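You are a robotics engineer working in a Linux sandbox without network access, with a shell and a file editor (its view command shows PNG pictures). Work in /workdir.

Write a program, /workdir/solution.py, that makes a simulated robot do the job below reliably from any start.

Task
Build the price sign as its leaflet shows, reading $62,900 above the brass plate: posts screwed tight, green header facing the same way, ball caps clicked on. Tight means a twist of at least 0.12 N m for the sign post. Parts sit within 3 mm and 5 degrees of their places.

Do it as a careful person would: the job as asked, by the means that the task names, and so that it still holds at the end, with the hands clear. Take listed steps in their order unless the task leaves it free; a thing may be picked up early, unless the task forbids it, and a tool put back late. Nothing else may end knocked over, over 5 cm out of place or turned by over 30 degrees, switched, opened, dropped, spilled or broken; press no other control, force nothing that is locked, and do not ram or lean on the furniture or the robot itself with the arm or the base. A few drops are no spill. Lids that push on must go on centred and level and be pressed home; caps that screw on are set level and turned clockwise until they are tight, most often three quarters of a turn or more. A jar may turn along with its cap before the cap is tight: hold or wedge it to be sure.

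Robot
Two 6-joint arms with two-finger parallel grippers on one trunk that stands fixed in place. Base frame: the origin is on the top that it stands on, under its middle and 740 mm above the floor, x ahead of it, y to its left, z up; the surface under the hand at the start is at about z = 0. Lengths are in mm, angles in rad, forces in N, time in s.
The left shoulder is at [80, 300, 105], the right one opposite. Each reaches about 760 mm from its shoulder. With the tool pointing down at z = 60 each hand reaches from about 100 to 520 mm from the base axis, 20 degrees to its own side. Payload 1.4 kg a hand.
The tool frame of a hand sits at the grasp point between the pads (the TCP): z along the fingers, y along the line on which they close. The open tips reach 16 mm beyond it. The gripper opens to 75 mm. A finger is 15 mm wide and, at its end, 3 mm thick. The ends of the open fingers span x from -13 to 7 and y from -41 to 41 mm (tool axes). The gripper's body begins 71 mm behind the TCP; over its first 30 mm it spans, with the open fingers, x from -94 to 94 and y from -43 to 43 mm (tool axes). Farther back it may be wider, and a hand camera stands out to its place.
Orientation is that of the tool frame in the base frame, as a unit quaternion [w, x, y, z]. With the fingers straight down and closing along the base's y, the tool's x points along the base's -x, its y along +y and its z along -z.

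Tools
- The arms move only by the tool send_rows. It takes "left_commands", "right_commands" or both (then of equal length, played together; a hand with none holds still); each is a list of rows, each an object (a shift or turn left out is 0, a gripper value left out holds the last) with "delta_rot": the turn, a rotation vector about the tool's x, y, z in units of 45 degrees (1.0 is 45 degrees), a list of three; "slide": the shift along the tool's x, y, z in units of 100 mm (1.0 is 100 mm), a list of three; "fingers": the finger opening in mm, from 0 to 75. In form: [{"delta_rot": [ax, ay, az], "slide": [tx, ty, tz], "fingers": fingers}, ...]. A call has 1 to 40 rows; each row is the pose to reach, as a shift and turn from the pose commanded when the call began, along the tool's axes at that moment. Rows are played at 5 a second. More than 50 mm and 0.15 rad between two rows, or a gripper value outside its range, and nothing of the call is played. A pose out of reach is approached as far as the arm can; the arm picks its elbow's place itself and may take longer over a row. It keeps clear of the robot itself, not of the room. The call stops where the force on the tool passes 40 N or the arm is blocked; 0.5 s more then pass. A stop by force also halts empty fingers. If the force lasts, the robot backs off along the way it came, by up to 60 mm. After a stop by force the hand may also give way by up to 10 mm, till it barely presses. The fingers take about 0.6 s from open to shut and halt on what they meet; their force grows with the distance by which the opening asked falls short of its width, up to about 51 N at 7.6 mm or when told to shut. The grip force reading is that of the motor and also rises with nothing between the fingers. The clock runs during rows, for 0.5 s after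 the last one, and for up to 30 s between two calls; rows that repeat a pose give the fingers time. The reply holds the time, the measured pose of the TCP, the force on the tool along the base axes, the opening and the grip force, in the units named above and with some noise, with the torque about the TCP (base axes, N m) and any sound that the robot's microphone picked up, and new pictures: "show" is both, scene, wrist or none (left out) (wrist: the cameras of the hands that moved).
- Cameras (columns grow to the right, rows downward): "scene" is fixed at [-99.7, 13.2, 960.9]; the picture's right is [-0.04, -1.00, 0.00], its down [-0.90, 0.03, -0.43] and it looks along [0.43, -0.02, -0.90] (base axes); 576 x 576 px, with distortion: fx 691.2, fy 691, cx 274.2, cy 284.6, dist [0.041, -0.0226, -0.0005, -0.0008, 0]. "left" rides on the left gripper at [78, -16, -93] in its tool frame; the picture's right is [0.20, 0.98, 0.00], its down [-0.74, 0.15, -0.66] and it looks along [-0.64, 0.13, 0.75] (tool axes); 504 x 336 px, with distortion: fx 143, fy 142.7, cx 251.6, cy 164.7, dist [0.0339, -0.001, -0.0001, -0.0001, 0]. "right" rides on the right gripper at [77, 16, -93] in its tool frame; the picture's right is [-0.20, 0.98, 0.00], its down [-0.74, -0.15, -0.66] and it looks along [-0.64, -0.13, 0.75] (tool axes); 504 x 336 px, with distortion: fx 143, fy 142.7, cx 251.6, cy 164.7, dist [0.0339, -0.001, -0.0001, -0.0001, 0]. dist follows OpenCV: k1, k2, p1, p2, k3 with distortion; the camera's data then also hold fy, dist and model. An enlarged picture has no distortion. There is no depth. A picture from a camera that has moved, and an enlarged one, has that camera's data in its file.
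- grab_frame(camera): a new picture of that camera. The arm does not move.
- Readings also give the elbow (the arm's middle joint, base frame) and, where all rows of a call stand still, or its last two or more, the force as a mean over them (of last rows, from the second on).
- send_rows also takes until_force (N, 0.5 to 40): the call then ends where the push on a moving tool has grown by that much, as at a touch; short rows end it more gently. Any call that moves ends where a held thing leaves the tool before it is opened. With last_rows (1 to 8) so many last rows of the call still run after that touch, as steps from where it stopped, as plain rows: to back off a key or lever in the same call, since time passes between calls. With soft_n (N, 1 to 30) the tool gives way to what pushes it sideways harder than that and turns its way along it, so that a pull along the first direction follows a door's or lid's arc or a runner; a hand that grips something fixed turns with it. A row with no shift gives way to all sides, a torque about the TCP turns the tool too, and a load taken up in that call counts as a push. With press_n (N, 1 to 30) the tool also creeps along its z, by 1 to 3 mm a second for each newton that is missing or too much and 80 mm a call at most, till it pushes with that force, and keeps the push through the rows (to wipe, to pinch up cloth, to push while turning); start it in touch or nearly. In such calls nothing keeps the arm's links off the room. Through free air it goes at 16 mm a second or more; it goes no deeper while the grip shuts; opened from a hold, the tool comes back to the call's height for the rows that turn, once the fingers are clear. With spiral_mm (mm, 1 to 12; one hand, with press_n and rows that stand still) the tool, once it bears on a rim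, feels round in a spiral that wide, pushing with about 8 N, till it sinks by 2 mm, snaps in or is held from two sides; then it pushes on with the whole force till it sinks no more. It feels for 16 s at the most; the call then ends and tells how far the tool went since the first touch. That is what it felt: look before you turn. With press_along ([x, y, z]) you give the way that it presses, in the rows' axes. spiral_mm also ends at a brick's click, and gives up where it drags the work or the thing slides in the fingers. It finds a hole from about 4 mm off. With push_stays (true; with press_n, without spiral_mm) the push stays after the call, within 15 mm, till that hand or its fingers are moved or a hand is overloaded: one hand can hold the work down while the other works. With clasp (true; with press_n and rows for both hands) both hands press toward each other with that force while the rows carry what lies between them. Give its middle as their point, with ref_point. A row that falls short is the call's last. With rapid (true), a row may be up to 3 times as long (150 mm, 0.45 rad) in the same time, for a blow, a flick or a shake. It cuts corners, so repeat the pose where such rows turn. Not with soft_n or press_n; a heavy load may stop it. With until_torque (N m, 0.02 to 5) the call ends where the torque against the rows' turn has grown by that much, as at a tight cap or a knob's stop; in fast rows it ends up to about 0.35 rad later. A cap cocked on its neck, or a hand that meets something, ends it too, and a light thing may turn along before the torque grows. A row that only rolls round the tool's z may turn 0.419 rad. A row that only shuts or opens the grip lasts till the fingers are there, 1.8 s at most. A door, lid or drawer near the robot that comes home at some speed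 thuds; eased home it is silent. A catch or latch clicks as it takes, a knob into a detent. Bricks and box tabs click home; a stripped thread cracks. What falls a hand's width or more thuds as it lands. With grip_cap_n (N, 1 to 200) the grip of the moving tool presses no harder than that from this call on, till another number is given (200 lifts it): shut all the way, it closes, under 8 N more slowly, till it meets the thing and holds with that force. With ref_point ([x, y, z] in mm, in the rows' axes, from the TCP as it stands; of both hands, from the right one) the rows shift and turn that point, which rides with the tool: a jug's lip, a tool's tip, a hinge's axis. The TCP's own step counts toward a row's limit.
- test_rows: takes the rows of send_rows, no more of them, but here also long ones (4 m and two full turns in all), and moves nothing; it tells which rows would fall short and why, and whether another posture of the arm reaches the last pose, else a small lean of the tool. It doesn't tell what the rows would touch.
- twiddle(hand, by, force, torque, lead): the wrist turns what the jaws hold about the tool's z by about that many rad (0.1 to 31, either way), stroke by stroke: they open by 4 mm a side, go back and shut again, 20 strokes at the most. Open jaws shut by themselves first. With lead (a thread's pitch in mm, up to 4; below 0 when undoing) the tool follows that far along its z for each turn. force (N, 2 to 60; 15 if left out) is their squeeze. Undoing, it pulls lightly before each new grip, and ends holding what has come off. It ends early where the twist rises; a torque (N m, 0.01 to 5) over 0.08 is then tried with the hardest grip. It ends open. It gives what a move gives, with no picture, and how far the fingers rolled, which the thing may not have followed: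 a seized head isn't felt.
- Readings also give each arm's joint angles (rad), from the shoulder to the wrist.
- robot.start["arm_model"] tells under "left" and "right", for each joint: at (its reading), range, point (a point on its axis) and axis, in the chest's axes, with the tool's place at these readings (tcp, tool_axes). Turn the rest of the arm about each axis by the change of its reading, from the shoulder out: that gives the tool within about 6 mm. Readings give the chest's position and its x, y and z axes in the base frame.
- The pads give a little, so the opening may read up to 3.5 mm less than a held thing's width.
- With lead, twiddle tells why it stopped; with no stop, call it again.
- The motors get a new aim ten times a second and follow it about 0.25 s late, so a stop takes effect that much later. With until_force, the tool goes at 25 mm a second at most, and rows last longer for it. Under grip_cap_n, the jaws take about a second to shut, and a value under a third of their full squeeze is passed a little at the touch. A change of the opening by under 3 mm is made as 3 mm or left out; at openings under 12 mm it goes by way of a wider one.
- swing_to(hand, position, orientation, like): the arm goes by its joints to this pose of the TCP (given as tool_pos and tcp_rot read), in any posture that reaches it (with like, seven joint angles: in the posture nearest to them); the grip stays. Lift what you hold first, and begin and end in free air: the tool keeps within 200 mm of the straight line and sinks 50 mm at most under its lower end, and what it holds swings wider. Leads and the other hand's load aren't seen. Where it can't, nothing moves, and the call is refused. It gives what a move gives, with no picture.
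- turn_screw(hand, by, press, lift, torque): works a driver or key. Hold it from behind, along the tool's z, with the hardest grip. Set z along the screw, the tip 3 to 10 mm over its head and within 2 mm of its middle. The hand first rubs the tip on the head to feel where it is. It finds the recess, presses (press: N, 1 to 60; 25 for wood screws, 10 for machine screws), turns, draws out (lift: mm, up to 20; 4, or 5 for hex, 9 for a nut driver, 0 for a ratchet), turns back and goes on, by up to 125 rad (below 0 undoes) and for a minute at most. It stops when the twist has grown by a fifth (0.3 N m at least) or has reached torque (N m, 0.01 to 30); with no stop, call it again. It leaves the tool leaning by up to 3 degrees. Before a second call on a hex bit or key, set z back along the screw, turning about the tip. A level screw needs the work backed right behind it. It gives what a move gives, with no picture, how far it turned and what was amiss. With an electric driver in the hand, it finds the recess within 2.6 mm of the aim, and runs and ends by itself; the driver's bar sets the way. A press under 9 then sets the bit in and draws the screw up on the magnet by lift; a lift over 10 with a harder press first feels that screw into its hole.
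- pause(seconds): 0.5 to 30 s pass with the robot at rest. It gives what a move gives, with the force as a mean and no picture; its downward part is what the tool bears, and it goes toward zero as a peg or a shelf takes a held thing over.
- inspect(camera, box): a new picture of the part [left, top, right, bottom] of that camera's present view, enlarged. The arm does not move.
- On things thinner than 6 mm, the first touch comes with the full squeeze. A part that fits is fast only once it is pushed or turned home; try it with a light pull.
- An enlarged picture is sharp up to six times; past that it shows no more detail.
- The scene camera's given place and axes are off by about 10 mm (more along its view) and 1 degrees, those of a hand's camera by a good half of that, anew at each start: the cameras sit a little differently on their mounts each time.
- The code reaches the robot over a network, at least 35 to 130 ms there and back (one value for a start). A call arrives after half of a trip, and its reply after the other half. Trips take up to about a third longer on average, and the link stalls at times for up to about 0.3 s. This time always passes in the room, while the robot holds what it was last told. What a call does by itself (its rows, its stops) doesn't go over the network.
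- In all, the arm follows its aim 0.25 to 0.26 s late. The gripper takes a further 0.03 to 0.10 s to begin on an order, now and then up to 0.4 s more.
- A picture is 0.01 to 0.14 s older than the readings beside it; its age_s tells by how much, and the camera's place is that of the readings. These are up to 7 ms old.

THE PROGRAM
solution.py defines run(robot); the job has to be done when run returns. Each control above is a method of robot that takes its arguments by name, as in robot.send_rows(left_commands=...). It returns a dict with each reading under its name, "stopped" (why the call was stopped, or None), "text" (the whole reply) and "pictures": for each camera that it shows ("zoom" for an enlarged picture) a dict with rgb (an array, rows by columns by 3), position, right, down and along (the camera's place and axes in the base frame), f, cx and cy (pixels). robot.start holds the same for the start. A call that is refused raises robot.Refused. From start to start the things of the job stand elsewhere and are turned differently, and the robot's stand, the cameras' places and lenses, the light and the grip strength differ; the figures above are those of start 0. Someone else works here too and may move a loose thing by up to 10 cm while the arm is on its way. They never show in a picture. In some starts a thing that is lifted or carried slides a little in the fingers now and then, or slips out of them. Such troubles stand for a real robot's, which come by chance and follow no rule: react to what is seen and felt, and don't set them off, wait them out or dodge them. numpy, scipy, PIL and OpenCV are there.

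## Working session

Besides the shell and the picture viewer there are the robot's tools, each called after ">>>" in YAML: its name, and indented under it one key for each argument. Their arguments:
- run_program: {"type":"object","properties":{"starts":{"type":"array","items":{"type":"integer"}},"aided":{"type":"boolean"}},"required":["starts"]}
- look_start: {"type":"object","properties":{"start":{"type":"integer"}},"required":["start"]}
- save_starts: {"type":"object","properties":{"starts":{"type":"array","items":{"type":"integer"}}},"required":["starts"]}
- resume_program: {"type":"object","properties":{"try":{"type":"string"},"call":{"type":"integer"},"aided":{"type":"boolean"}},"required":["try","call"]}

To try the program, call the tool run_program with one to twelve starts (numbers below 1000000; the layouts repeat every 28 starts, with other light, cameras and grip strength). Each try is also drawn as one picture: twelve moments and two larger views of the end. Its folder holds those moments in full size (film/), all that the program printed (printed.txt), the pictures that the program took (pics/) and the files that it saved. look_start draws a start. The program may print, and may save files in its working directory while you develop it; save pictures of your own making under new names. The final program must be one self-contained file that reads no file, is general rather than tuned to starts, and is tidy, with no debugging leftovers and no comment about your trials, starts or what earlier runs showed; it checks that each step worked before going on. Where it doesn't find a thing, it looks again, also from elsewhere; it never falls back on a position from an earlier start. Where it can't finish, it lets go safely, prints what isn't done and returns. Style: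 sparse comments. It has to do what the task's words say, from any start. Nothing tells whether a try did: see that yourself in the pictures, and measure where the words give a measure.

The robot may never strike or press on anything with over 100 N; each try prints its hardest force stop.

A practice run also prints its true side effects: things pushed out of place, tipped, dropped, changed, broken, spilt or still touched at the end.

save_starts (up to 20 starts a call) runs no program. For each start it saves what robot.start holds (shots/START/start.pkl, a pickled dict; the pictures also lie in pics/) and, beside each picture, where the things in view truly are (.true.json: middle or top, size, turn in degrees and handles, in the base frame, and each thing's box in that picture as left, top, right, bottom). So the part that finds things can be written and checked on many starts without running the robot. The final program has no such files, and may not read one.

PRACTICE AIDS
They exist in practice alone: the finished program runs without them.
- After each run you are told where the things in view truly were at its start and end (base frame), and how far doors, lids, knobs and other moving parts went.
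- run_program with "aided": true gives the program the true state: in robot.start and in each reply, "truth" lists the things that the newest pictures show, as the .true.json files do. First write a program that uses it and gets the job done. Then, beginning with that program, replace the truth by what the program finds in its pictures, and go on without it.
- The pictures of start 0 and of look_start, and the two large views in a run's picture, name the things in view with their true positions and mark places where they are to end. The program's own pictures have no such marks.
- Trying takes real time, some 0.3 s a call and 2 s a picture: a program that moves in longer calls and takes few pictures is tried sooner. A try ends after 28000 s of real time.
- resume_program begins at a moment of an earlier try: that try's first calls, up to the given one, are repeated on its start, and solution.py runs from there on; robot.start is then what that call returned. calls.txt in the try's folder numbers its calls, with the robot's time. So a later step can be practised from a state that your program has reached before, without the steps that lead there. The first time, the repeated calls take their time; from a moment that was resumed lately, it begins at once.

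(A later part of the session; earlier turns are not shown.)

View /workdir/v/m1.png

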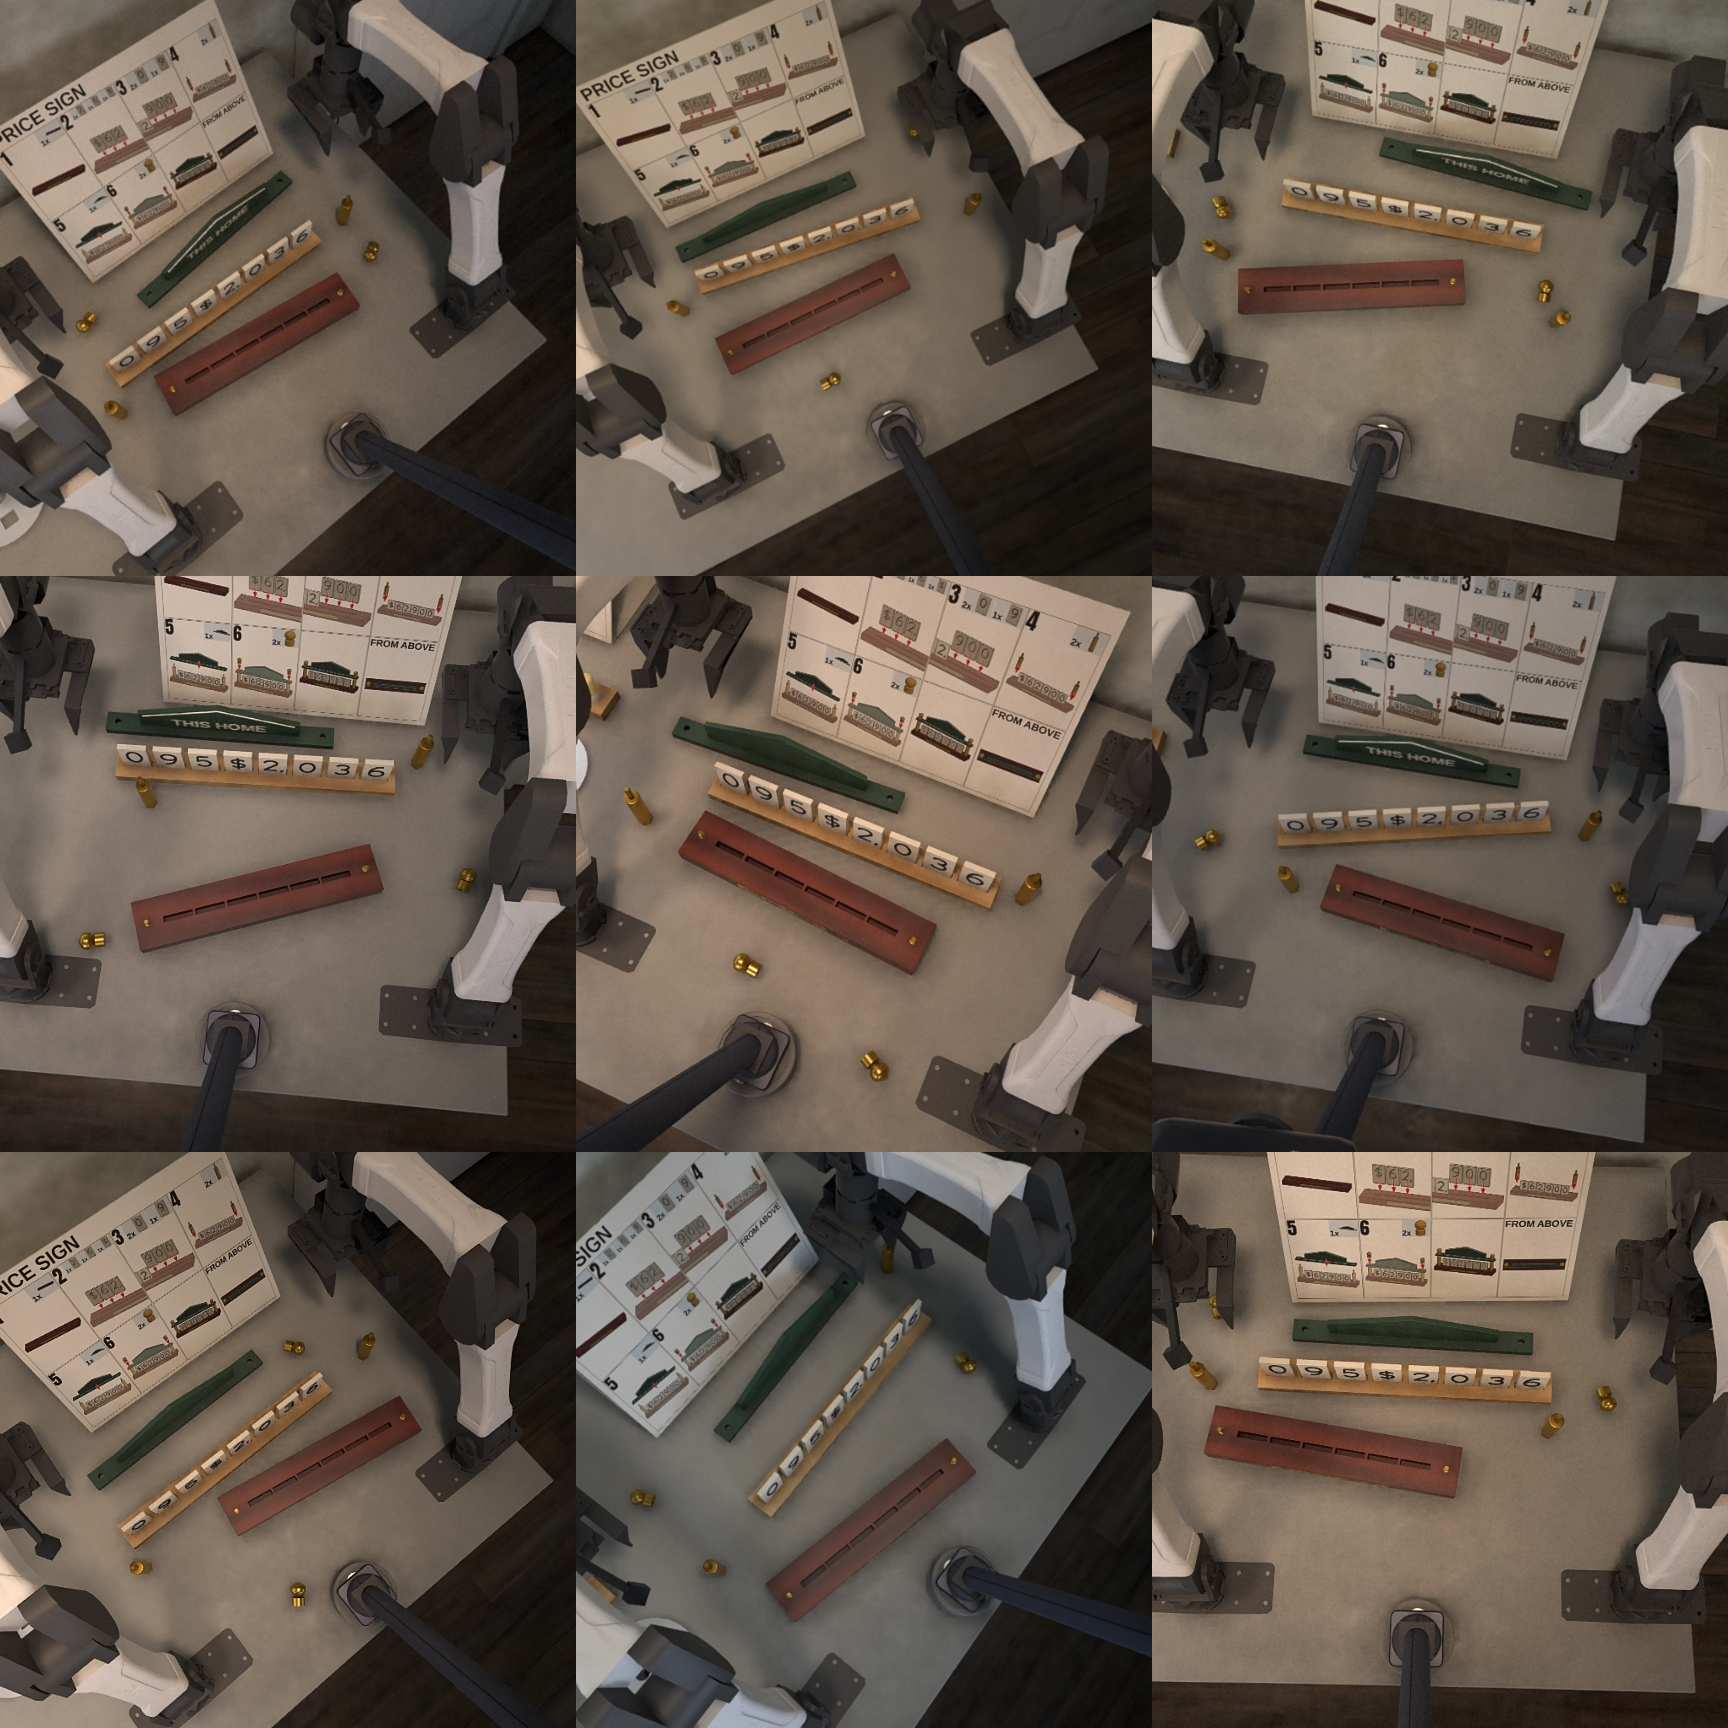

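View /workdir/v/m2.png

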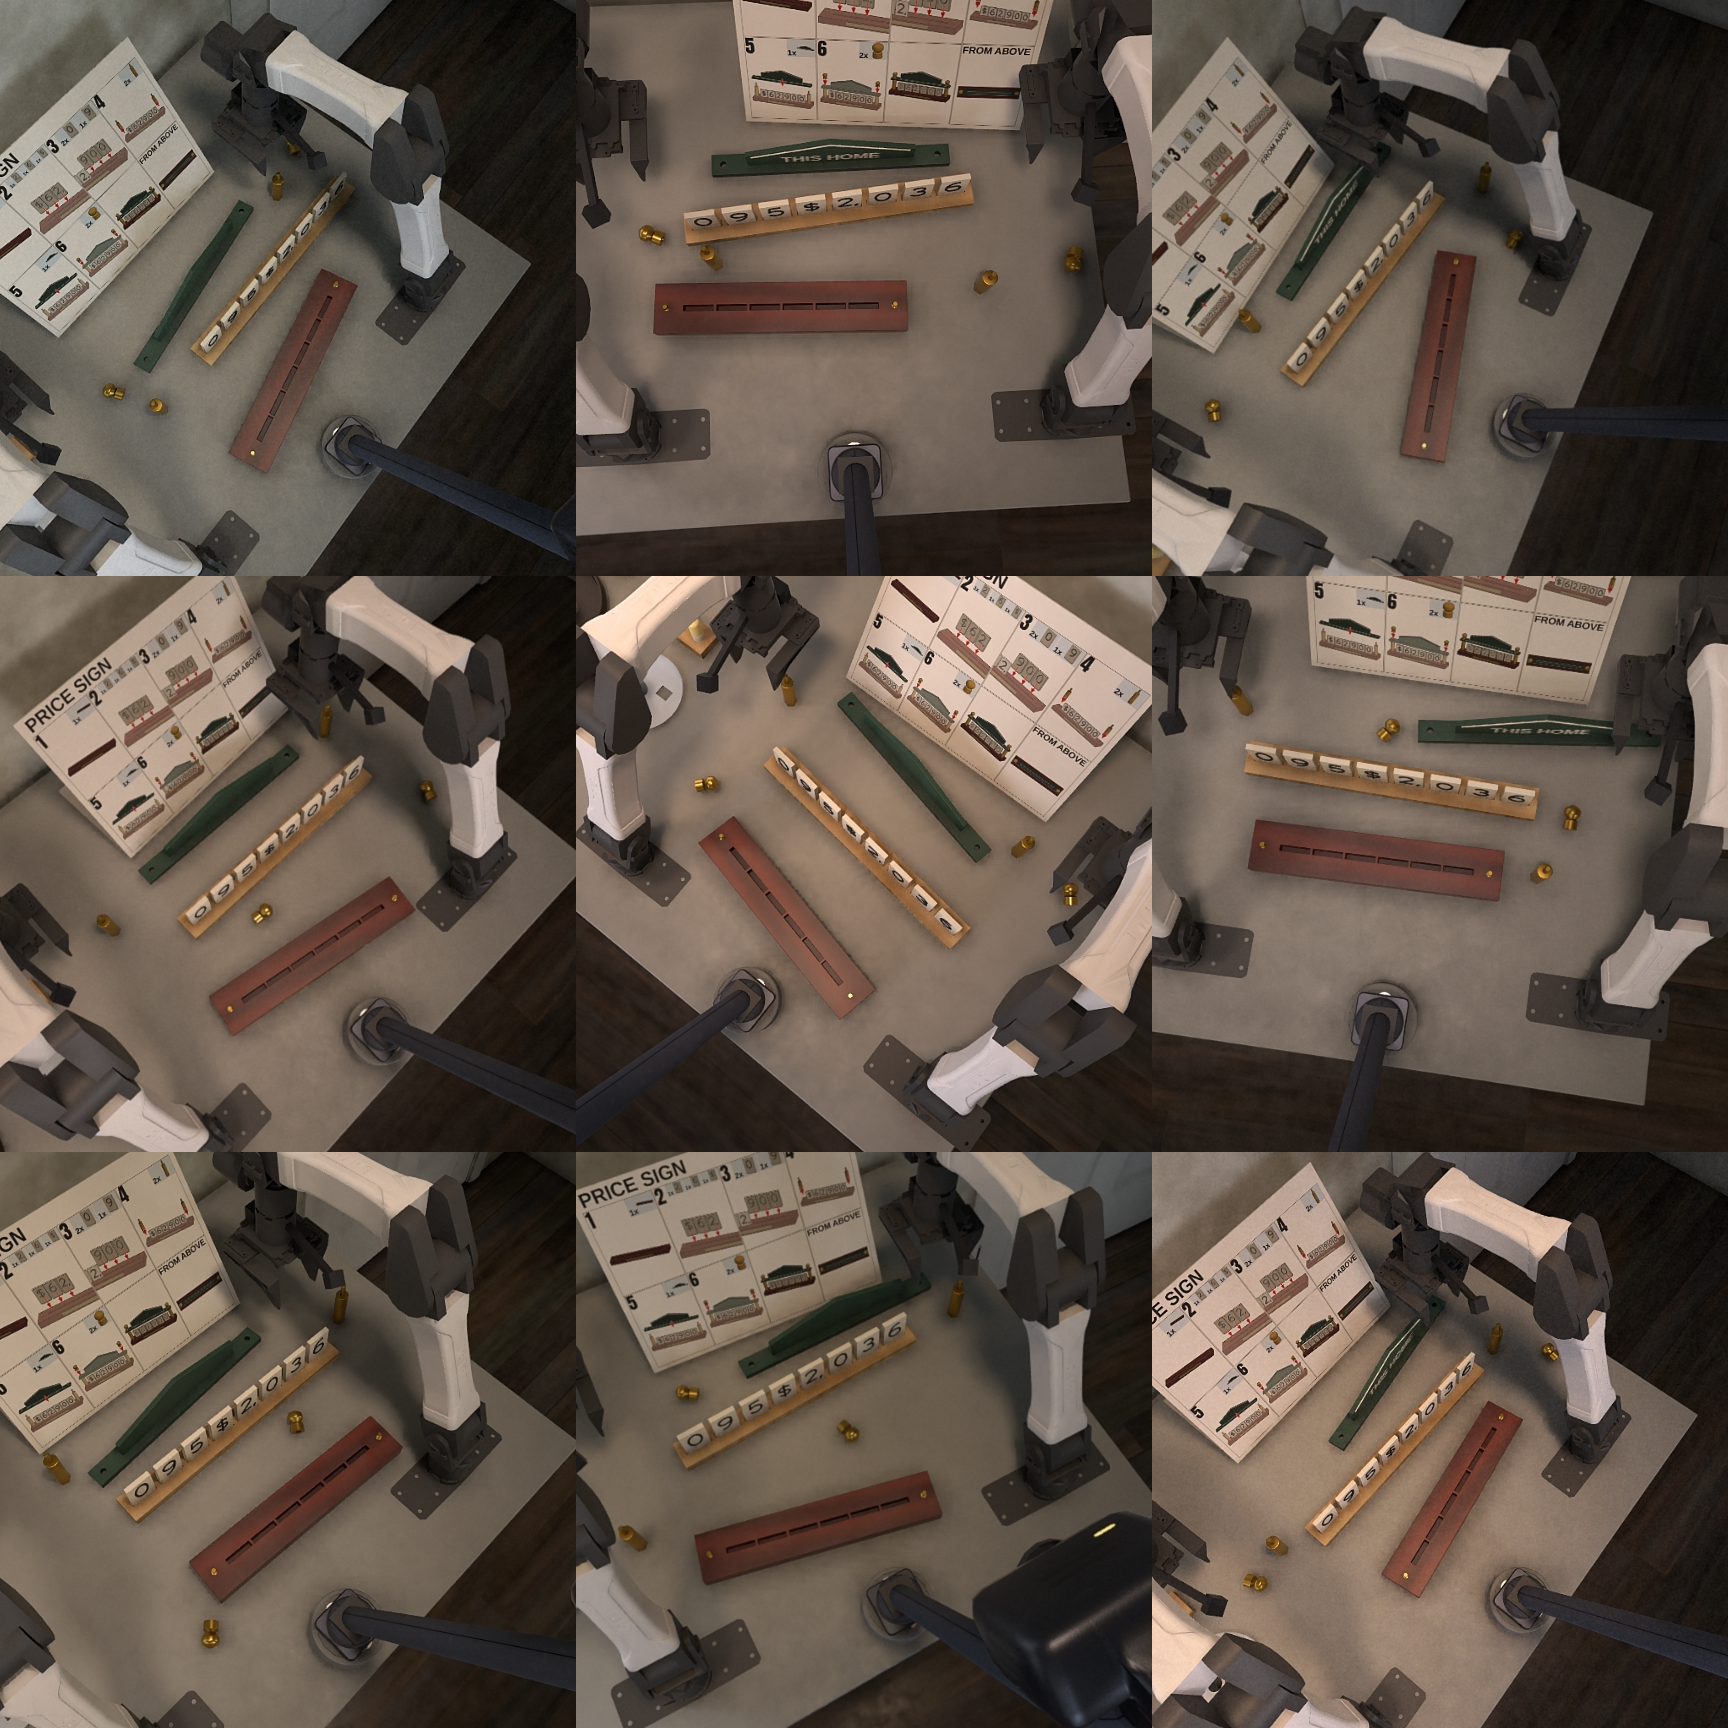

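```bash
cd /workdir; cat > solution.py <<'E'
import numpy as np
def run(robot):
    print(robot.start.get('truth'))
    print([a for a in dir(robot) if not a.startswith('_')])
    for b in ([30,5,190,125],[185,5,345,125],[45,115,195,215],[185,115,345,215],[185,380,285,476],[370,320,466,416],[10,270,106,390],[410,200,506,296],[455,370,520,420],[130,190,290,300],[270,190,430,300]):
        r=robot.inspect(camera='scene',box=b)
        p=r['pictures']['zoom']
        print({k:(v if k!='rgb' else v.shape) for k,v in p.items()}, r['clock'] if 'clock' in r else r.keys())
    print(r['text'])
E
```

```text
(no output)
```

>>> run_program:
  starts: [0]
  aided: true

```text
start 0: the program ran to its end; ended at 1 s after 11 calls; force stops 0; side effects: none; picture: runs/003_start0/film.png
truly, at the start (base frame, mm): sign plinth middle [180.0, -64.0, 19.0], turned -79.0 degrees; zero tile middle [379.0, 169.0, 38.0], turned -88.0 degrees; nine tile middle [381.0, 118.0, 38.0], turned -88.0 degrees; dollar tile middle [385.0, 14.0, 38.0], turned -88.0 degrees; two tile middle [386.0, -38.0, 38.0], turned -88.0 degrees; zero tile middle [388.0, -90.0, 38.0], turned -88.0 degrees; six tile middle [392.0, -194.0, 38.0], turned -88.0 degrees; sign header middle [462.0, -20.0, 40.0], turned -92.0 degrees; sign post middle [236.0, 331.0, 47.0], turned -81.0 degrees; sign post middle [407.0, -281.0, 47.0], turned -67.0 degrees; ball cap middle [358.0, 333.0, 12.0], turned 159.0 degrees; ball cap middle [173.0, -299.0, 12.0], turned -178.0 degrees; three tile middle [390.0, -142.0, 38.0], turned -88.0 degrees; light bulb middle [420.0, 462.0, 38.0], turned -90.0 degrees; light bulb middle [420.0, 510.0, 38.0], turned -90.0 degrees; bulb block middle [420.0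, 510.0, 9.0], turned -90.0 degrees
truly, at the end (base frame, mm): sign plinth middle [180.0, -64.0, 19.0], turned -79.0 degrees; zero tile middle [379.0, 169.0, 38.0], turned -88.0 degrees; nine tile middle [381.0, 118.0, 38.0], turned -88.0 degrees; dollar tile middle [385.0, 14.0, 38.0], turned -88.0 degrees; two tile middle [386.0, -38.0, 38.0], turned -88.0 degrees; zero tile middle [388.0, -90.0, 38.0], turned -88.0 degrees; six tile middle [392.0, -194.0, 38.0], turned -88.0 degrees; sign header middle [462.0, -20.0, 40.0], turned -92.0 degrees; sign post middle [236.0, 331.0, 47.0], turned -81.0 degrees; sign post middle [407.0, -281.0, 47.0], turned -67.0 degrees; ball cap middle [358.0, 333.0, 12.0], turned 159.0 degrees; ball cap middle [173.0, -299.0, 12.0], turned -178.0 degrees; three tile middle [390.0, -142.0, 38.0], turned -88.0 degrees; light bulb middle [420.0, 462.0, 38.0], turned -90.0 degrees; light bulb middle [420.0, 510.0, 38.0], turned -90.0 degrees; bulb block middle [420.0, 510.0, 9.0], turned -90.0 degrees
.9]), 'right': array([-0.0374, -0.9993,  0.    ]), 'down': array([-0.9002,  0.0337, -0.4342]), 'along': array([ 0.4339, -0.0162, -0.9008]), 'f': 3989.9, 'cx': 513.7, 'cy': -538.4, 'age_s': 0.081, 'rgb': (576, 576, 3)} dict_keys(['stopped', 'text', '5.77 times; it has an f, cx and cy of its own', 'truth', 'pictures'])
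{'position': array([-99.7,  13.2, 960.9]), 'right': array([-0.0374, -0.9993,  0.    ]), 'down': array([-0.9002,  0.0337, -0.4342]), 'along': array([ 0.4339, -0.0162, -0.9008]), 'f': 4154.7, 'cx': -574.6, 'cy': -212.7, 'age_s': 0.094, 'rgb': (576, 576, 3)} dict_keys(['stopped', 'text', '6.01 times; it has an f, cx and cy of its own', 'truth', 'pictures'])
{'position': array([-99.7,  13.2, 960.9]), 'right': array([-0.0374, -0.9993,  0.    ]), 'down': array([-0.9002,  0.0337, -0.4342]), 'along': array([ 0.4339, -0.0162, -0.9008]), 'f': 3327.3, 'cx': 1322.9, 'cy': 70.1, 'age_s': 0.041, 'rgb': (576, 576, 3)} dict_keys(['stopped', 'text', '4.81 times; it has an f, cx and cy of its own', 'truth', 'pictures'])
{'position': array([-99.7,  13.2, 960.9]), 'right': array([-0.0374, -0.9993,  0.    ]), 'down': array([-0.9002,  0.0337, -0.4342]), 'along': array([ 0.4339, -0.0162, -0.9008]), 'f': 4154.7, 'cx': -813.7, 'cy': 507.6, 'age_s': 0.055, 'rgb': (576, 576, 3)} dict_keys(['stopped', 'text', '6.01 times; it has an f, cx and cy of its own', 'truth', 'pictures'])
{'position': array([-99.7,  13.2, 960.9]), 'right': array([-0.0374, -0.9993,  0.    ]), 'down': array([-0.9002,  0.0337, -0.4342]), 'along': array([ 0.4339, -0.0162, -0.9008]), 'f': 6172.4, 'cx': -1609.3, 'cy': -694.5, 'age_s': 0.069, 'rgb': (576, 576, 3)} dict_keys(['stopped', 'text', '8.93 times; it has an f, cx and cy of its own', 'truth', 'pictures'])
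{'position': array([-99.7,  13.2, 960.9]), 'right': array([-0.0374, -0.9993,  0.    ]), 'down': array([-0.9002,  0.0337, -0.4342]), 'along': array([ 0.4339, -0.0162, -0.9008]), 'f': 2492.4, 'cx': 518.8, 'cy': 430.6, 'age_s': 0.082, 'rgb': (576, 576, 3)} dict_keys(['stopped', 'text', '3.61 times; it has an f, cx and cy of its own', 'truth', 'pictures'])
{'position': array([-99.7,  13.2, 960.9]), 'right': array([-0.0374, -0.9993,  0.    ]), 'down': array([-0.9002,  0.0337, -0.4342]), 'along': array([ 0.4339, -0.0162, -0.9008]), 'f': 2492.4, 'cx': 15.1, 'cy': 430.6, 'age_s': 0.096, 'rgb': (576, 576, 3)} dict_keys(['stopped', 'text', '3.61 times; it has an f, cx and cy of its own', 'truth', 'pictures'])
3.61 times; it has an f, cx and cy of its own
```

```bash
cd /workdir; ls runs/003_start0 runs/003_start0/pics; head -c 1500 runs/003_start0/printed.txt | tail -c 300; grep -n "twiddle" runs/003_start0/printed.txt | cut -c1-400; cat > mont.py <<'E'
import sys
from PIL import Image, ImageDraw
def mont(files,out,cols=3,size=None):
    ims=[Image.open(f).convert('RGB') for f in files]
    if size: ims=[i.resize((size,int(i.height*size/i.width)),Image.LANCZOS) for i in ims]
    w=max(i.width for i in ims);h=max(i.height for i in ims)
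    rows=(len(ims)+cols-1)//cols
    W=Image.new('RGB',(w*min(cols,len(ims)),h*rows))
    d=ImageDraw.Draw(W)
    for k,i in enumerate(ims):
        W.paste(i,((k%cols)*w,(k//cols)*h)); d.text(((k%cols)*w+3,(k//cols)*h+3),files[k].split('/')[-1],fill=(255,255,0))
    W.save(out)
if __name__=='__main__':
    mont(sys.argv[4:],sys.argv[1],int(sys.argv[2]),int(sys.argv[3]) or None)
E
python3 mont.py v/a.png 2 0 runs/003_start0/pics/00[1-4]*.png; python3 mont.py v/b.png 3 0 runs/003_start0/pics/00[5-9]*.png runs/003_start0/pics/010*.png
```

```text
runs/003_start0:
calls.txt
film
film.png
pics
printed.txt
solution.py

runs/003_start0/pics:
000_left.json
000_left.png
000_right.json
000_right.png
000_scene.json
000_scene.png
001_zoom.json
001_zoom.png
002_zoom.json
002_zoom.png
003_zoom.json
003_zoom.png
004_zoom.json
004_zoom.png
005_zoom.json
005_zoom.png
006_zoom.json
006_zoom.png
007_zoom.json
007_zoom.png
008_zoom.json
008_zoom.png
009_zoom.json
009_zoom.png
010_zoom.json
010_zoom.png
011_zoom.json
011_zoom.png
: [0.0, 93.0]}, {'name': 'sign post', 'centre': [407.0, -281.0, 47.0], 'size': [22.0, 21.0, 93.0], 'yaw': -67.0, 'tilt': 0, 'foot_top_z': [0.0, 93.0]}, {'name': 'ball cap', 'centre': [358.0, 333.0, 12.0], 'size': [25.0, 25.0, 36.0], 'yaw': 159.0, 'tilt': 85, 'foot_top_z': [-2.0, 26.0]}, {'name': 'ba
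```

View /workdir/v/a.png

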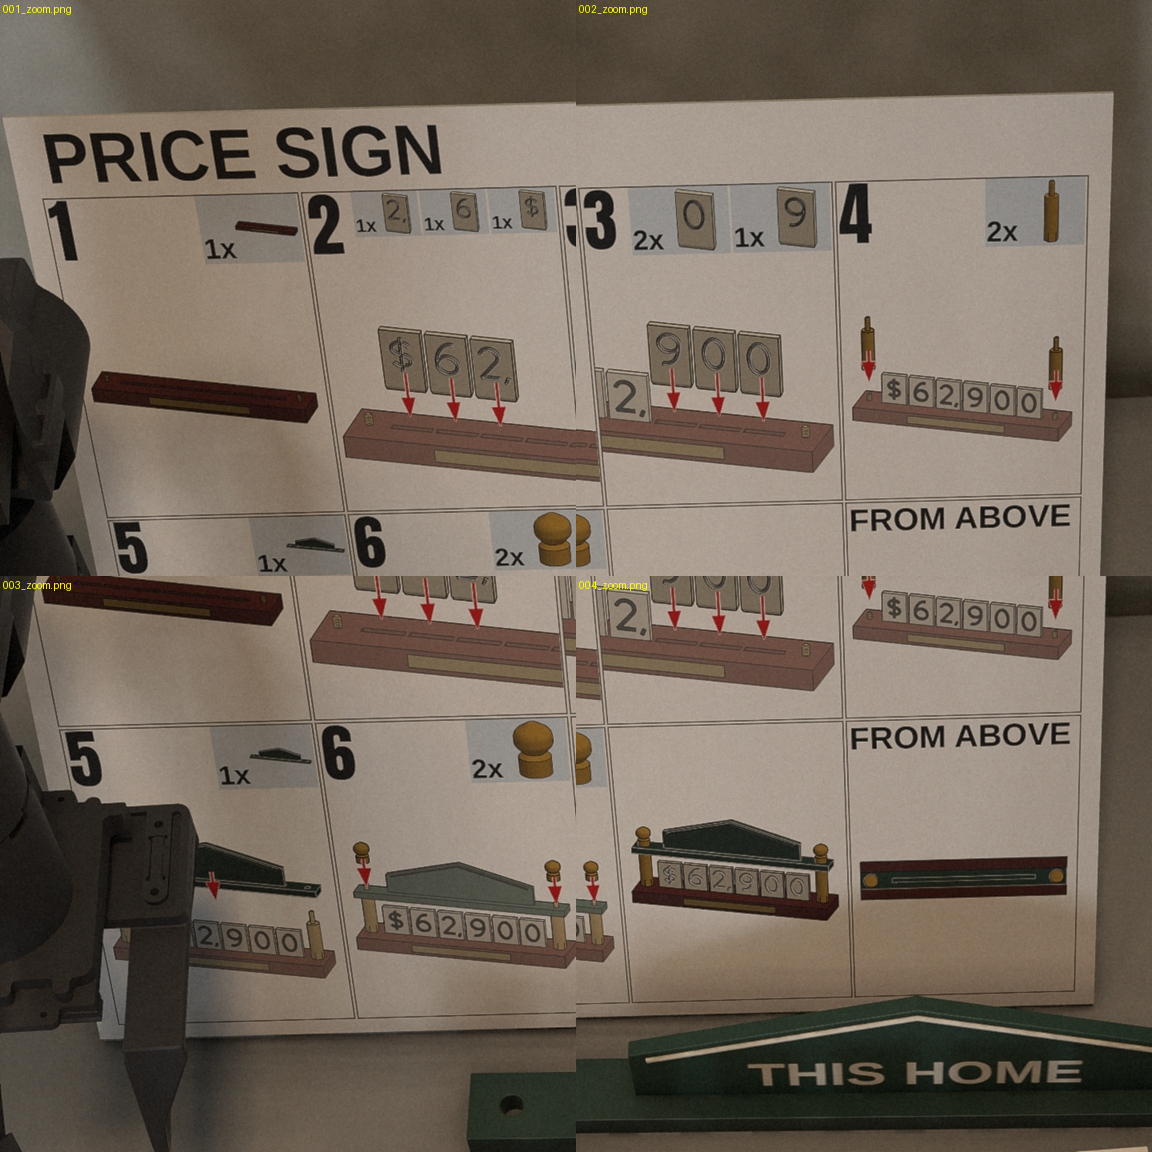

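View /workdir/v/b.png

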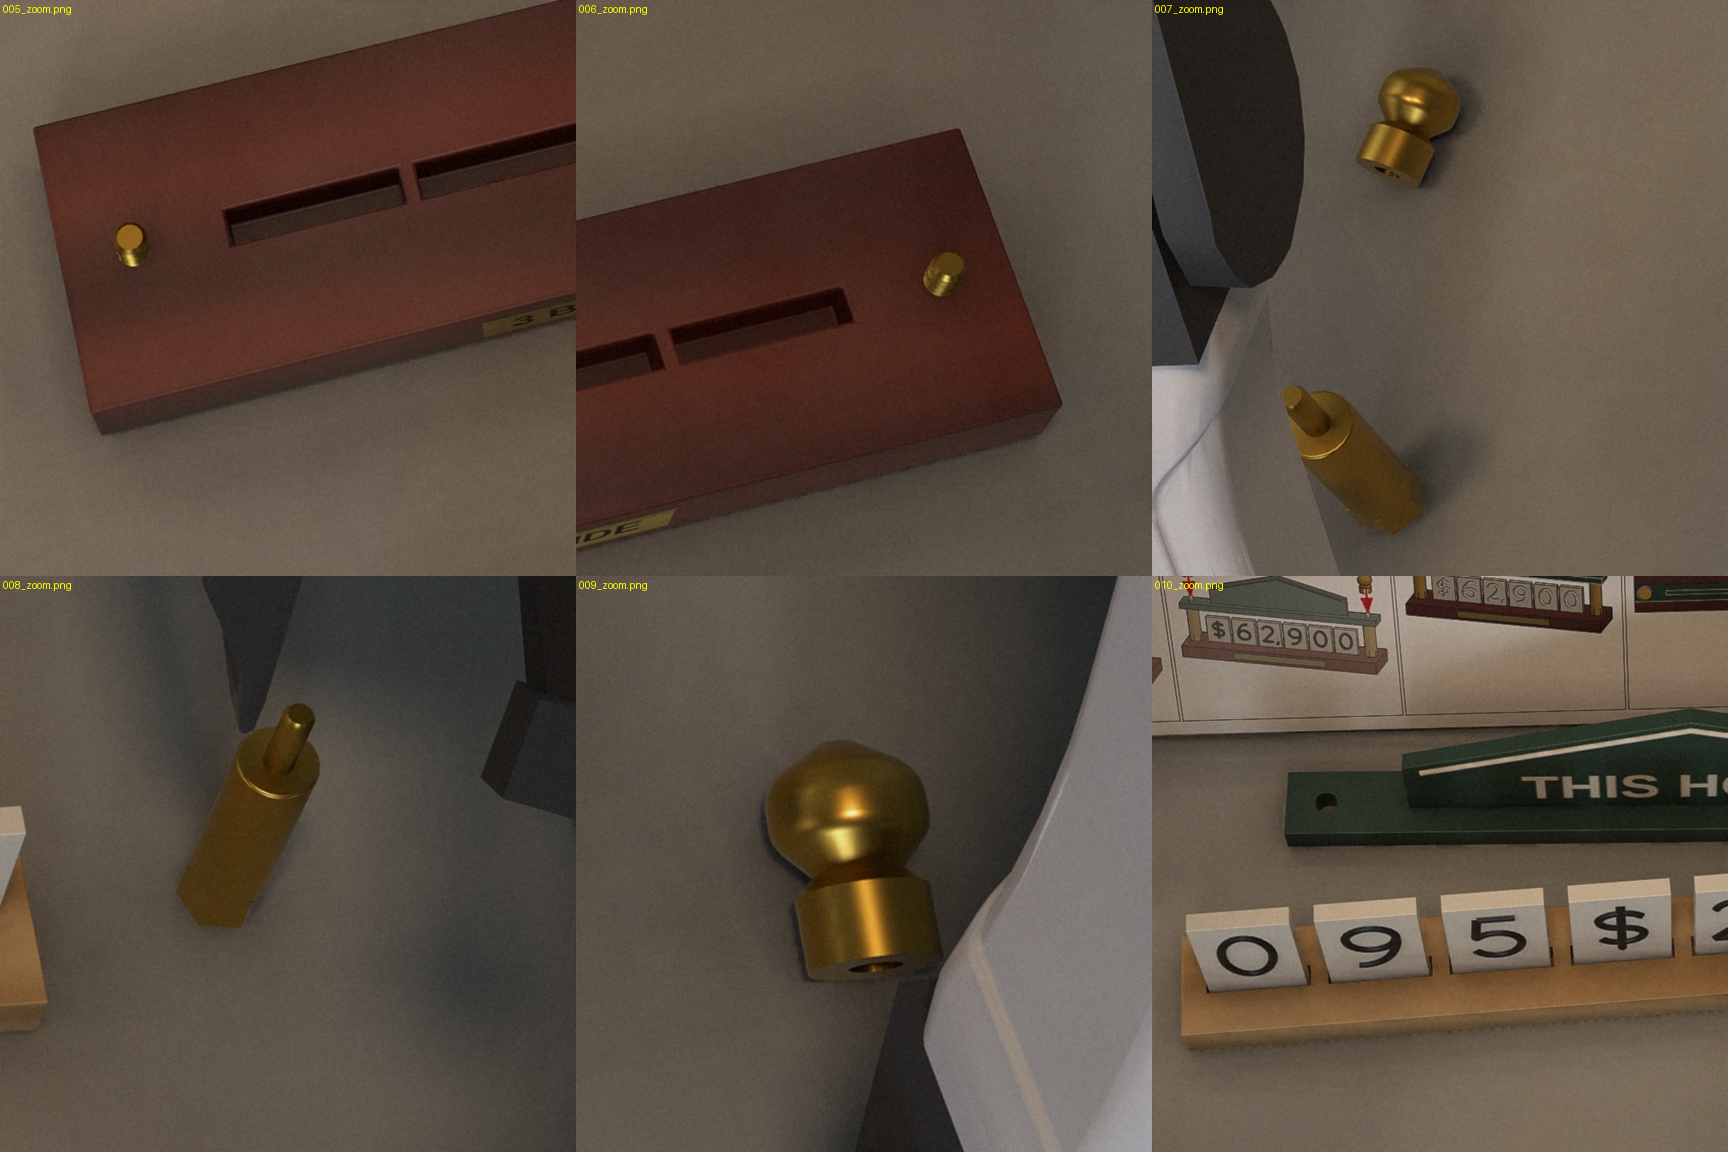

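```bash
cd /workdir; mkdir -p dev; cat > dev/base.py <<'E'
import numpy as np, cv2, pickle
from scipy.spatial.transform import Rotation as Rot
def rotv(v): return Rot.from_rotvec(np.asarray(v,float)).as_matrix()
def logr(R): return Rot.from_matrix(R).as_rotvec()
def pose(R,p):
    T=np.eye(4);T[:3,:3]=R;T[:3,3]=p;return T
def q2r(q): return Rot.from_quat([q[1],q[2],q[3],q[0]]).as_matrix()
def r2q(R):
    x,y,z,w=Rot.from_matrix(R).as_quat();return [float(w),float(x),float(y),float(z)]
DOWN=np.diag([-1.,1,-1])
def down(psi,tilt=0): return rotv([0,0,np.radians(psi)])@DOWN@rotv([0,np.radians(tilt),0])
LOG=[]
class Arm:
    def __init__(s,robot,side):
        s.robot,s.side=robot,side; s.take(robot.start); s.cmd=s.T.copy()
    def take(s,r):
        s.r=r
        if s.side+'_tool_pos' in r:
            s.T=pose(q2r(r[s.side+'_tcp_rot']),r[s.side+'_tool_pos']); s.q=np.array(r[s.side+'_joint angles']); s.F=np.array(r[s.side+'_wrist_force']); s.gap=r[s.side+'_finger_gap']; s.M=r[s.side+'_moment']
        return r
    def swing(s,R,p):
        r=s.take(s.robot.swing_to(hand=s.side,position=[float(v) for v in p],orientation=r2q(R))); s.cmd=pose(R,p); return r
    def go(s,R,p,fingers=None,step=25,rstep=0.12,hold=0,**kw):
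        D=np.linalg.inv(s.cmd)@pose(R,p); w=logr(D[:3,:3])
        n=int(max(1,np.ceil(np.linalg.norm(D[:3,3])/step),np.ceil(np.linalg.norm(w)/rstep)))
        rows=[{'delta_rot':list(map(float,w*(i+1)/n/(np.pi/4))),'slide':list(map(float,D[:3,3]*(i+1)/n/100))} for i in range(n)]
        rows+= [dict(rows[-1]) for _ in range(hold)]
        if fingers is not None:
            for x in rows: x['fingers']=fingers
        r=s.take(s.robot.send_rows(**{s.side+'_commands':rows},**kw)); s.cmd=pose(R,p); return r
    def rep(s,tag=''):
        print(tag,s.side,'cmd',s.cmd[:3,3].round(1),'err',(s.T[:3,3]-s.cmd[:3,3]).round(1),np.degrees(logr(s.T[:3,:3]@s.cmd[:3,:3].T)).round(1),'q',s.q,'F',s.F,'M',s.M,'gap',s.gap,s.r['stopped'],s.r.get('clock'))
E
cat > dev/p1.py <<'E'
def run(robot):
    L,R=Arm(robot,'left'),Arm(robot,'right')
    r=L.swing(down(0),[400,297,200]);L.rep(); print(r['text'])
    L.go(down(-80),[300,100,200]);L.rep()
    L.go(down(-79),[190,20,130],show='both');L.rep(); print(L.r['text']); print(L.r['pictures'].keys())
    robot.inspect(camera='left',box=[168,60,336,172])
    for d in ([1,0,0],[2,0,0],[3,0,0],[4,0,0],[6,0,0],[8,0,0],[7,0,0],[6,0,0],[5,0,0],[3,0,0],[0,0,0],[0,1,0],[0,2,0],[0,3,0],[0,5,0],[0,4,0],[0,2,0],[0,0,0],[0,0,1],[0,0,2],[0,0,4],[0,0,8],[0,0,12],[0,0,10],[0,0,6],[0,0,0],[0,0,-4]):
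        L.go(down(-79),np.array([190,20,130])+d);L.rep()
    L.take(robot.pause(seconds=3));L.rep()
    L.go(down(-79),[190,20,100],fingers=0,hold=3,show='wrist');L.rep()
    robot.inspect(camera='left',box=[168,100,336,212])
    R.swing(down(0),[400,-297,200])
    R.go(down(0,0),[330,-200,200]);R.rep()
    try:
        R.swing(down(90,-60),[190,-130,110]);R.rep()
    except Exception as e: print(e)
    robot.grab_frame(camera='right');robot.grab_frame(camera='scene')
    print(robot.test_rows(left_commands=[{'delta_rot':[0,0,-4]}])['text'])
E
cat dev/base.py dev/p1.py > solution.py
```

```text
(no output)
```

>>> run_program:
  starts: [0]

```text
start 0: the program crashed; ended at 0 s after 1 calls; force stops 0; side effects: none; picture: runs/004_start0/film.png
truly, at the start (base frame, mm): sign plinth middle [180.0, -64.0, 19.0], turned -79.0 degrees; zero tile middle [379.0, 169.0, 38.0], turned -88.0 degrees; nine tile middle [381.0, 118.0, 38.0], turned -88.0 degrees; dollar tile middle [385.0, 14.0, 38.0], turned -88.0 degrees; two tile middle [386.0, -38.0, 38.0], turned -88.0 degrees; zero tile middle [388.0, -90.0, 38.0], turned -88.0 degrees; six tile middle [392.0, -194.0, 38.0], turned -88.0 degrees; sign header middle [462.0, -20.0, 40.0], turned -92.0 degrees; sign post middle [236.0, 331.0, 47.0], turned -81.0 degrees; sign post middle [407.0, -281.0, 47.0], turned -67.0 degrees; ball cap middle [358.0, 333.0, 12.0], turned 159.0 degrees; ball cap middle [173.0, -299.0, 12.0], turned -178.0 degrees; three tile middle [390.0, -142.0, 38.0], turned -88.0 degrees; light bulb middle [420.0, 462.0, 38.0], turned -90.0 degrees; light bulb middle [420.0, 510.0, 38.0], turned -90.0 degrees; bulb block middle [420.0, 510.0, 9.0], turned -90.0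 degrees
truly, at the end (base frame, mm): sign plinth middle [180.0, -64.0, 19.0], turned -79.0 degrees; zero tile middle [379.0, 169.0, 38.0], turned -88.0 degrees; nine tile middle [381.0, 118.0, 38.0], turned -88.0 degrees; dollar tile middle [385.0, 14.0, 38.0], turned -88.0 degrees; two tile middle [386.0, -38.0, 38.0], turned -88.0 degrees; zero tile middle [388.0, -90.0, 38.0], turned -88.0 degrees; six tile middle [392.0, -194.0, 38.0], turned -88.0 degrees; sign header middle [462.0, -20.0, 40.0], turned -92.0 degrees; sign post middle [236.0, 331.0, 47.0], turned -81.0 degrees; sign post middle [407.0, -281.0, 47.0], turned -67.0 degrees; ball cap middle [358.0, 333.0, 12.0], turned 159.0 degrees; ball cap middle [173.0, -299.0, 12.0], turned -178.0 degrees; three tile middle [390.0, -142.0, 38.0], turned -88.0 degrees; light bulb middle [420.0, 462.0, 38.0], turned -90.0 degrees; light bulb middle [420.0, 510.0, 38.0], turned -90.0 degrees; bulb block middle [420.0, 510.0, 9.0], turned -90.0 degrees
Traceback (most recent call last):
  File "solution.py", line 35, in run
    r=L.swing(down(0),[400,297,200]);L.rep(); print(r['text'])
  File "solution.py", line 22, in swing
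    r=s.take(s.robot.swing_to(hand=s.side,position=[float(v) for v in p],orientation=r2q(R))); s.cmd=pose(R,p); return r
             ~~~~~~~~~~~~~~~~^^^^^^^^^^^^^^^^^^^^^^^^^^^^^^^^^^^^^^^^^^^^^^^^^^^^^^^^^^^^^^^
Refused: it found no way there; nothing moved
```

```bash
cd /workdir; cat > dev/kin.py <<'E'
class Kin:
    J=[0,1,3,4,5,6]
    def __init__(s,start,side):
        m=start['arm_model'][side]; C=np.array(start['chest axes'],float).T; c=np.array(start['chest position'],float)
        s.at=np.array(m['at'])[s.J]; s.lim=np.array(m['range'])[s.J]
        s.pt=np.array(m['point'])[s.J]@C.T+c; ax=np.array(m['axis'])[s.J]@C.T; s.ax=ax/np.linalg.norm(ax,axis=1)[:,None]
        A=C@np.array(m['tool_axes']).T; u,_,v=np.linalg.svd(A); s.T0=pose(u@v,C@m['tcp']+c)
    def chain(s,q):
        T=np.eye(4);P=[];A=[]
        for i in range(6):
            P.append(T[:3,:3]@s.pt[i]+T[:3,3]);A.append(T[:3,:3]@s.ax[i])
            R=cv2.Rodrigues(s.ax[i]*(q[i]-s.at[i]))[0]
            T=T@pose(R,s.pt[i]-R@s.pt[i])
        return T@s.T0,np.array(P),np.array(A)
    def fk(s,q): return s.chain(q)[0]
    def ik(s,T,q0=None):
        q=np.array(s.at if q0 is None else q0,float)
        for _ in range(60):
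            F,P,A=s.chain(q)
            e=np.r_[T[:3,3]-F[:3,3],200*cv2.Rodrigues(T[:3,:3]@F[:3,:3].T)[0].ravel()]
            if np.abs(e).max()<.02: return q
            Jm=np.vstack([np.cross(A,F[:3,3]-P).T,200*A.T])
            d=np.linalg.solve(Jm.T@Jm+25*np.eye(6),Jm.T@e)
            q=q+d*min(1,.4/np.abs(d).max())
        return None
    def margin(s,q): return -9 if q is None else min((q-s.lim[:,0]).min(),(s.lim[:,1]-q).min())
E
cat > dev/t1.py <<'E'
exec(open('dev/base.py').read());exec(open('dev/kin.py').read())
st=pickle.load(open('shots/0/start.pkl','rb'))
K=Kin(st,'left')
for s in (1,5,9):
    s2=pickle.load(open(f'shots/{s}/start.pkl','rb'))
    print(K.fk(np.array(s2['left_joint angles'])[K.J])[:3,3],s2['left_tool_pos'],s2['chest position'])
print('max z for fingers down')
for psi in (0,-45,-90,90):
  print('psi',psi)
  for x in (100,150,200,250,300,350,400,450):
    row=[]
    for y in (400,300,200,100,0,-100,-200):
        zs=[z for z in range(20,260,10) if K.margin(K.ik(pose(down(psi),[x,y,z])))>0.02]
        row.append('%3d-%3d'%(min(zs),max(zs)) if zs else '   -   ')
    print(x,' '.join(row))
E
time python3 dev/t1.py
```

```text
[398.20117111 297.14945294 138.77845762] [398.1, 297.2, 138.6] [0.1, -0.1, 105.0]
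[399.48786123 297.82215577 119.31196126] [399.8, 297.8, 119.6] [0.0, 0.1, 104.9]
[398.37818659 297.82536271 134.06782663] [398.3, 297.5, 133.9] [0.0, 0.1, 105.2]
max z for fingers down
psi 0
100  20-130  20-100  20-130  20-170  20-170  20-130  20- 20
150  20-150  20-130  20-150  20-170  20-160  20-120    -   
200  20-160  20-160  20-160  20-170  20-160  20-110    -   
250  20-170  20-170  20-170  20-170  20-150  20- 80    -   
300  20-170  20-170  20-170  20-160  20-130  20- 50    -   
350  20-160  20-160  20-160  20-140  20-100    -       -   
400  20-140  20-140  20-140  20-110  20- 50    -       -   
450  20-100  20-110  20-100  20- 70    -       -       -   
psi -45
100  20-110  20- 90  20-140  20-170  20-160  20-110    -   
150  20-140  20-130  20-150  20-170  20-160  20-100    -   
200  20-160  20-150  20-170  20-170  20-150  20- 80    -   
250  20-170  20-170  20-170  20-170  20-140  20- 60    -   
300  20-170  20-170  20-170  20-160  20-120    -       -   
350  20-160  20-160  20-160  20-140  20- 90    -       -   
400  20-150  20-150  20-140  20-110  20- 40    -       -   
450  20-120  20-120  20-110  20- 60    -       -       -   
psi -90
100    -     20- 70  20-140  20-170  20-160  20-100    -   
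150    -     20-110  20-150  20-170  20-160  20- 90    -   
200  20-140  20-140  20-160  20-170  20-150  20- 80    -   
250  20-160  20-160  20-170  20-170  20-140  20- 60    -   
300  20-170  20-170  20-170  20-160  20-120  20- 20    -   
350  20-170  20-170  20-160  20-150  20-100    -       -   
400  20-160  20-160  20-150  20-120  20- 60    -       -   
450  20-140  20-140  20-130  20- 90    -       -       -   
psi 90
100  20-140  20- 70    -       -       -       -       -   
150  20-150  20-110    -       -       -       -       -   
200  20-160  20-140  20-140    -       -       -       -   
250  20-170  20-160  20-160    -       -       -       -   
300  20-170  20-170  20-170    -       -       -       -   
350  20-160  20-170  20-170    -       -       -       -   
400  20-150  20-160  20-160  20-150    -       -       -   
450  20-130  20-140  20-140  20-120    -       -       -   
real	0m14.544s
user	0m14.707s
sys	0m0.040s
```

```bash
cd /workdir; cat > dev/p1.py <<'E'
def run(robot):
    L,R=Arm(robot,'left'),Arm(robot,'right')
    r=L.swing(down(0),[330,250,150]);L.rep(); print(r['text'])
    L.go(down(-80),[270,150,150]);L.rep()
    L.go(down(-79),[190,20,130],show='both');L.rep(); print(L.r['text']); print(L.r['pictures'].keys())
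    robot.inspect(camera='left',box=[168,60,336,172])
    for d in ([1,0,0],[2,0,0],[3,0,0],[4,0,0],[6,0,0],[8,0,0],[7,0,0],[6,0,0],[5,0,0],[3,0,0],[0,0,0],[0,1,0],[0,2,0],[0,3,0],[0,5,0],[0,4,0],[0,2,0],[0,0,0],[0,0,1],[0,0,2],[0,0,4],[0,0,8],[0,0,12],[0,0,10],[0,0,6],[0,0,0],[0,0,-4]):
        L.go(down(-79),np.array([190,20,130])+d);L.rep()
    L.take(robot.pause(seconds=3));L.rep()
    L.go(down(-79),[190,20,100],fingers=0,hold=3,show='wrist');L.rep()
    robot.inspect(camera='left',box=[168,100,336,212])
    print(robot.test_rows(left_commands=[{'delta_rot':[0,0,-4]}])['text'])
    L.go(down(-79),[200,100,130],fingers=40)
    L.go(down(0),[200,100,130])
    R.swing(down(0),[330,-250,150])
    R.go(down(60,0),[250,-150,140]);R.rep()
    try:
        R.go(down(70,-50),[200,-20,150]);R.rep()
    except Exception as e: print(e)
    robot.grab_frame(camera='right');robot.grab_frame(camera='scene')
E
cat dev/base.py dev/p1.py > solution.py
```

```text
(no output)
```

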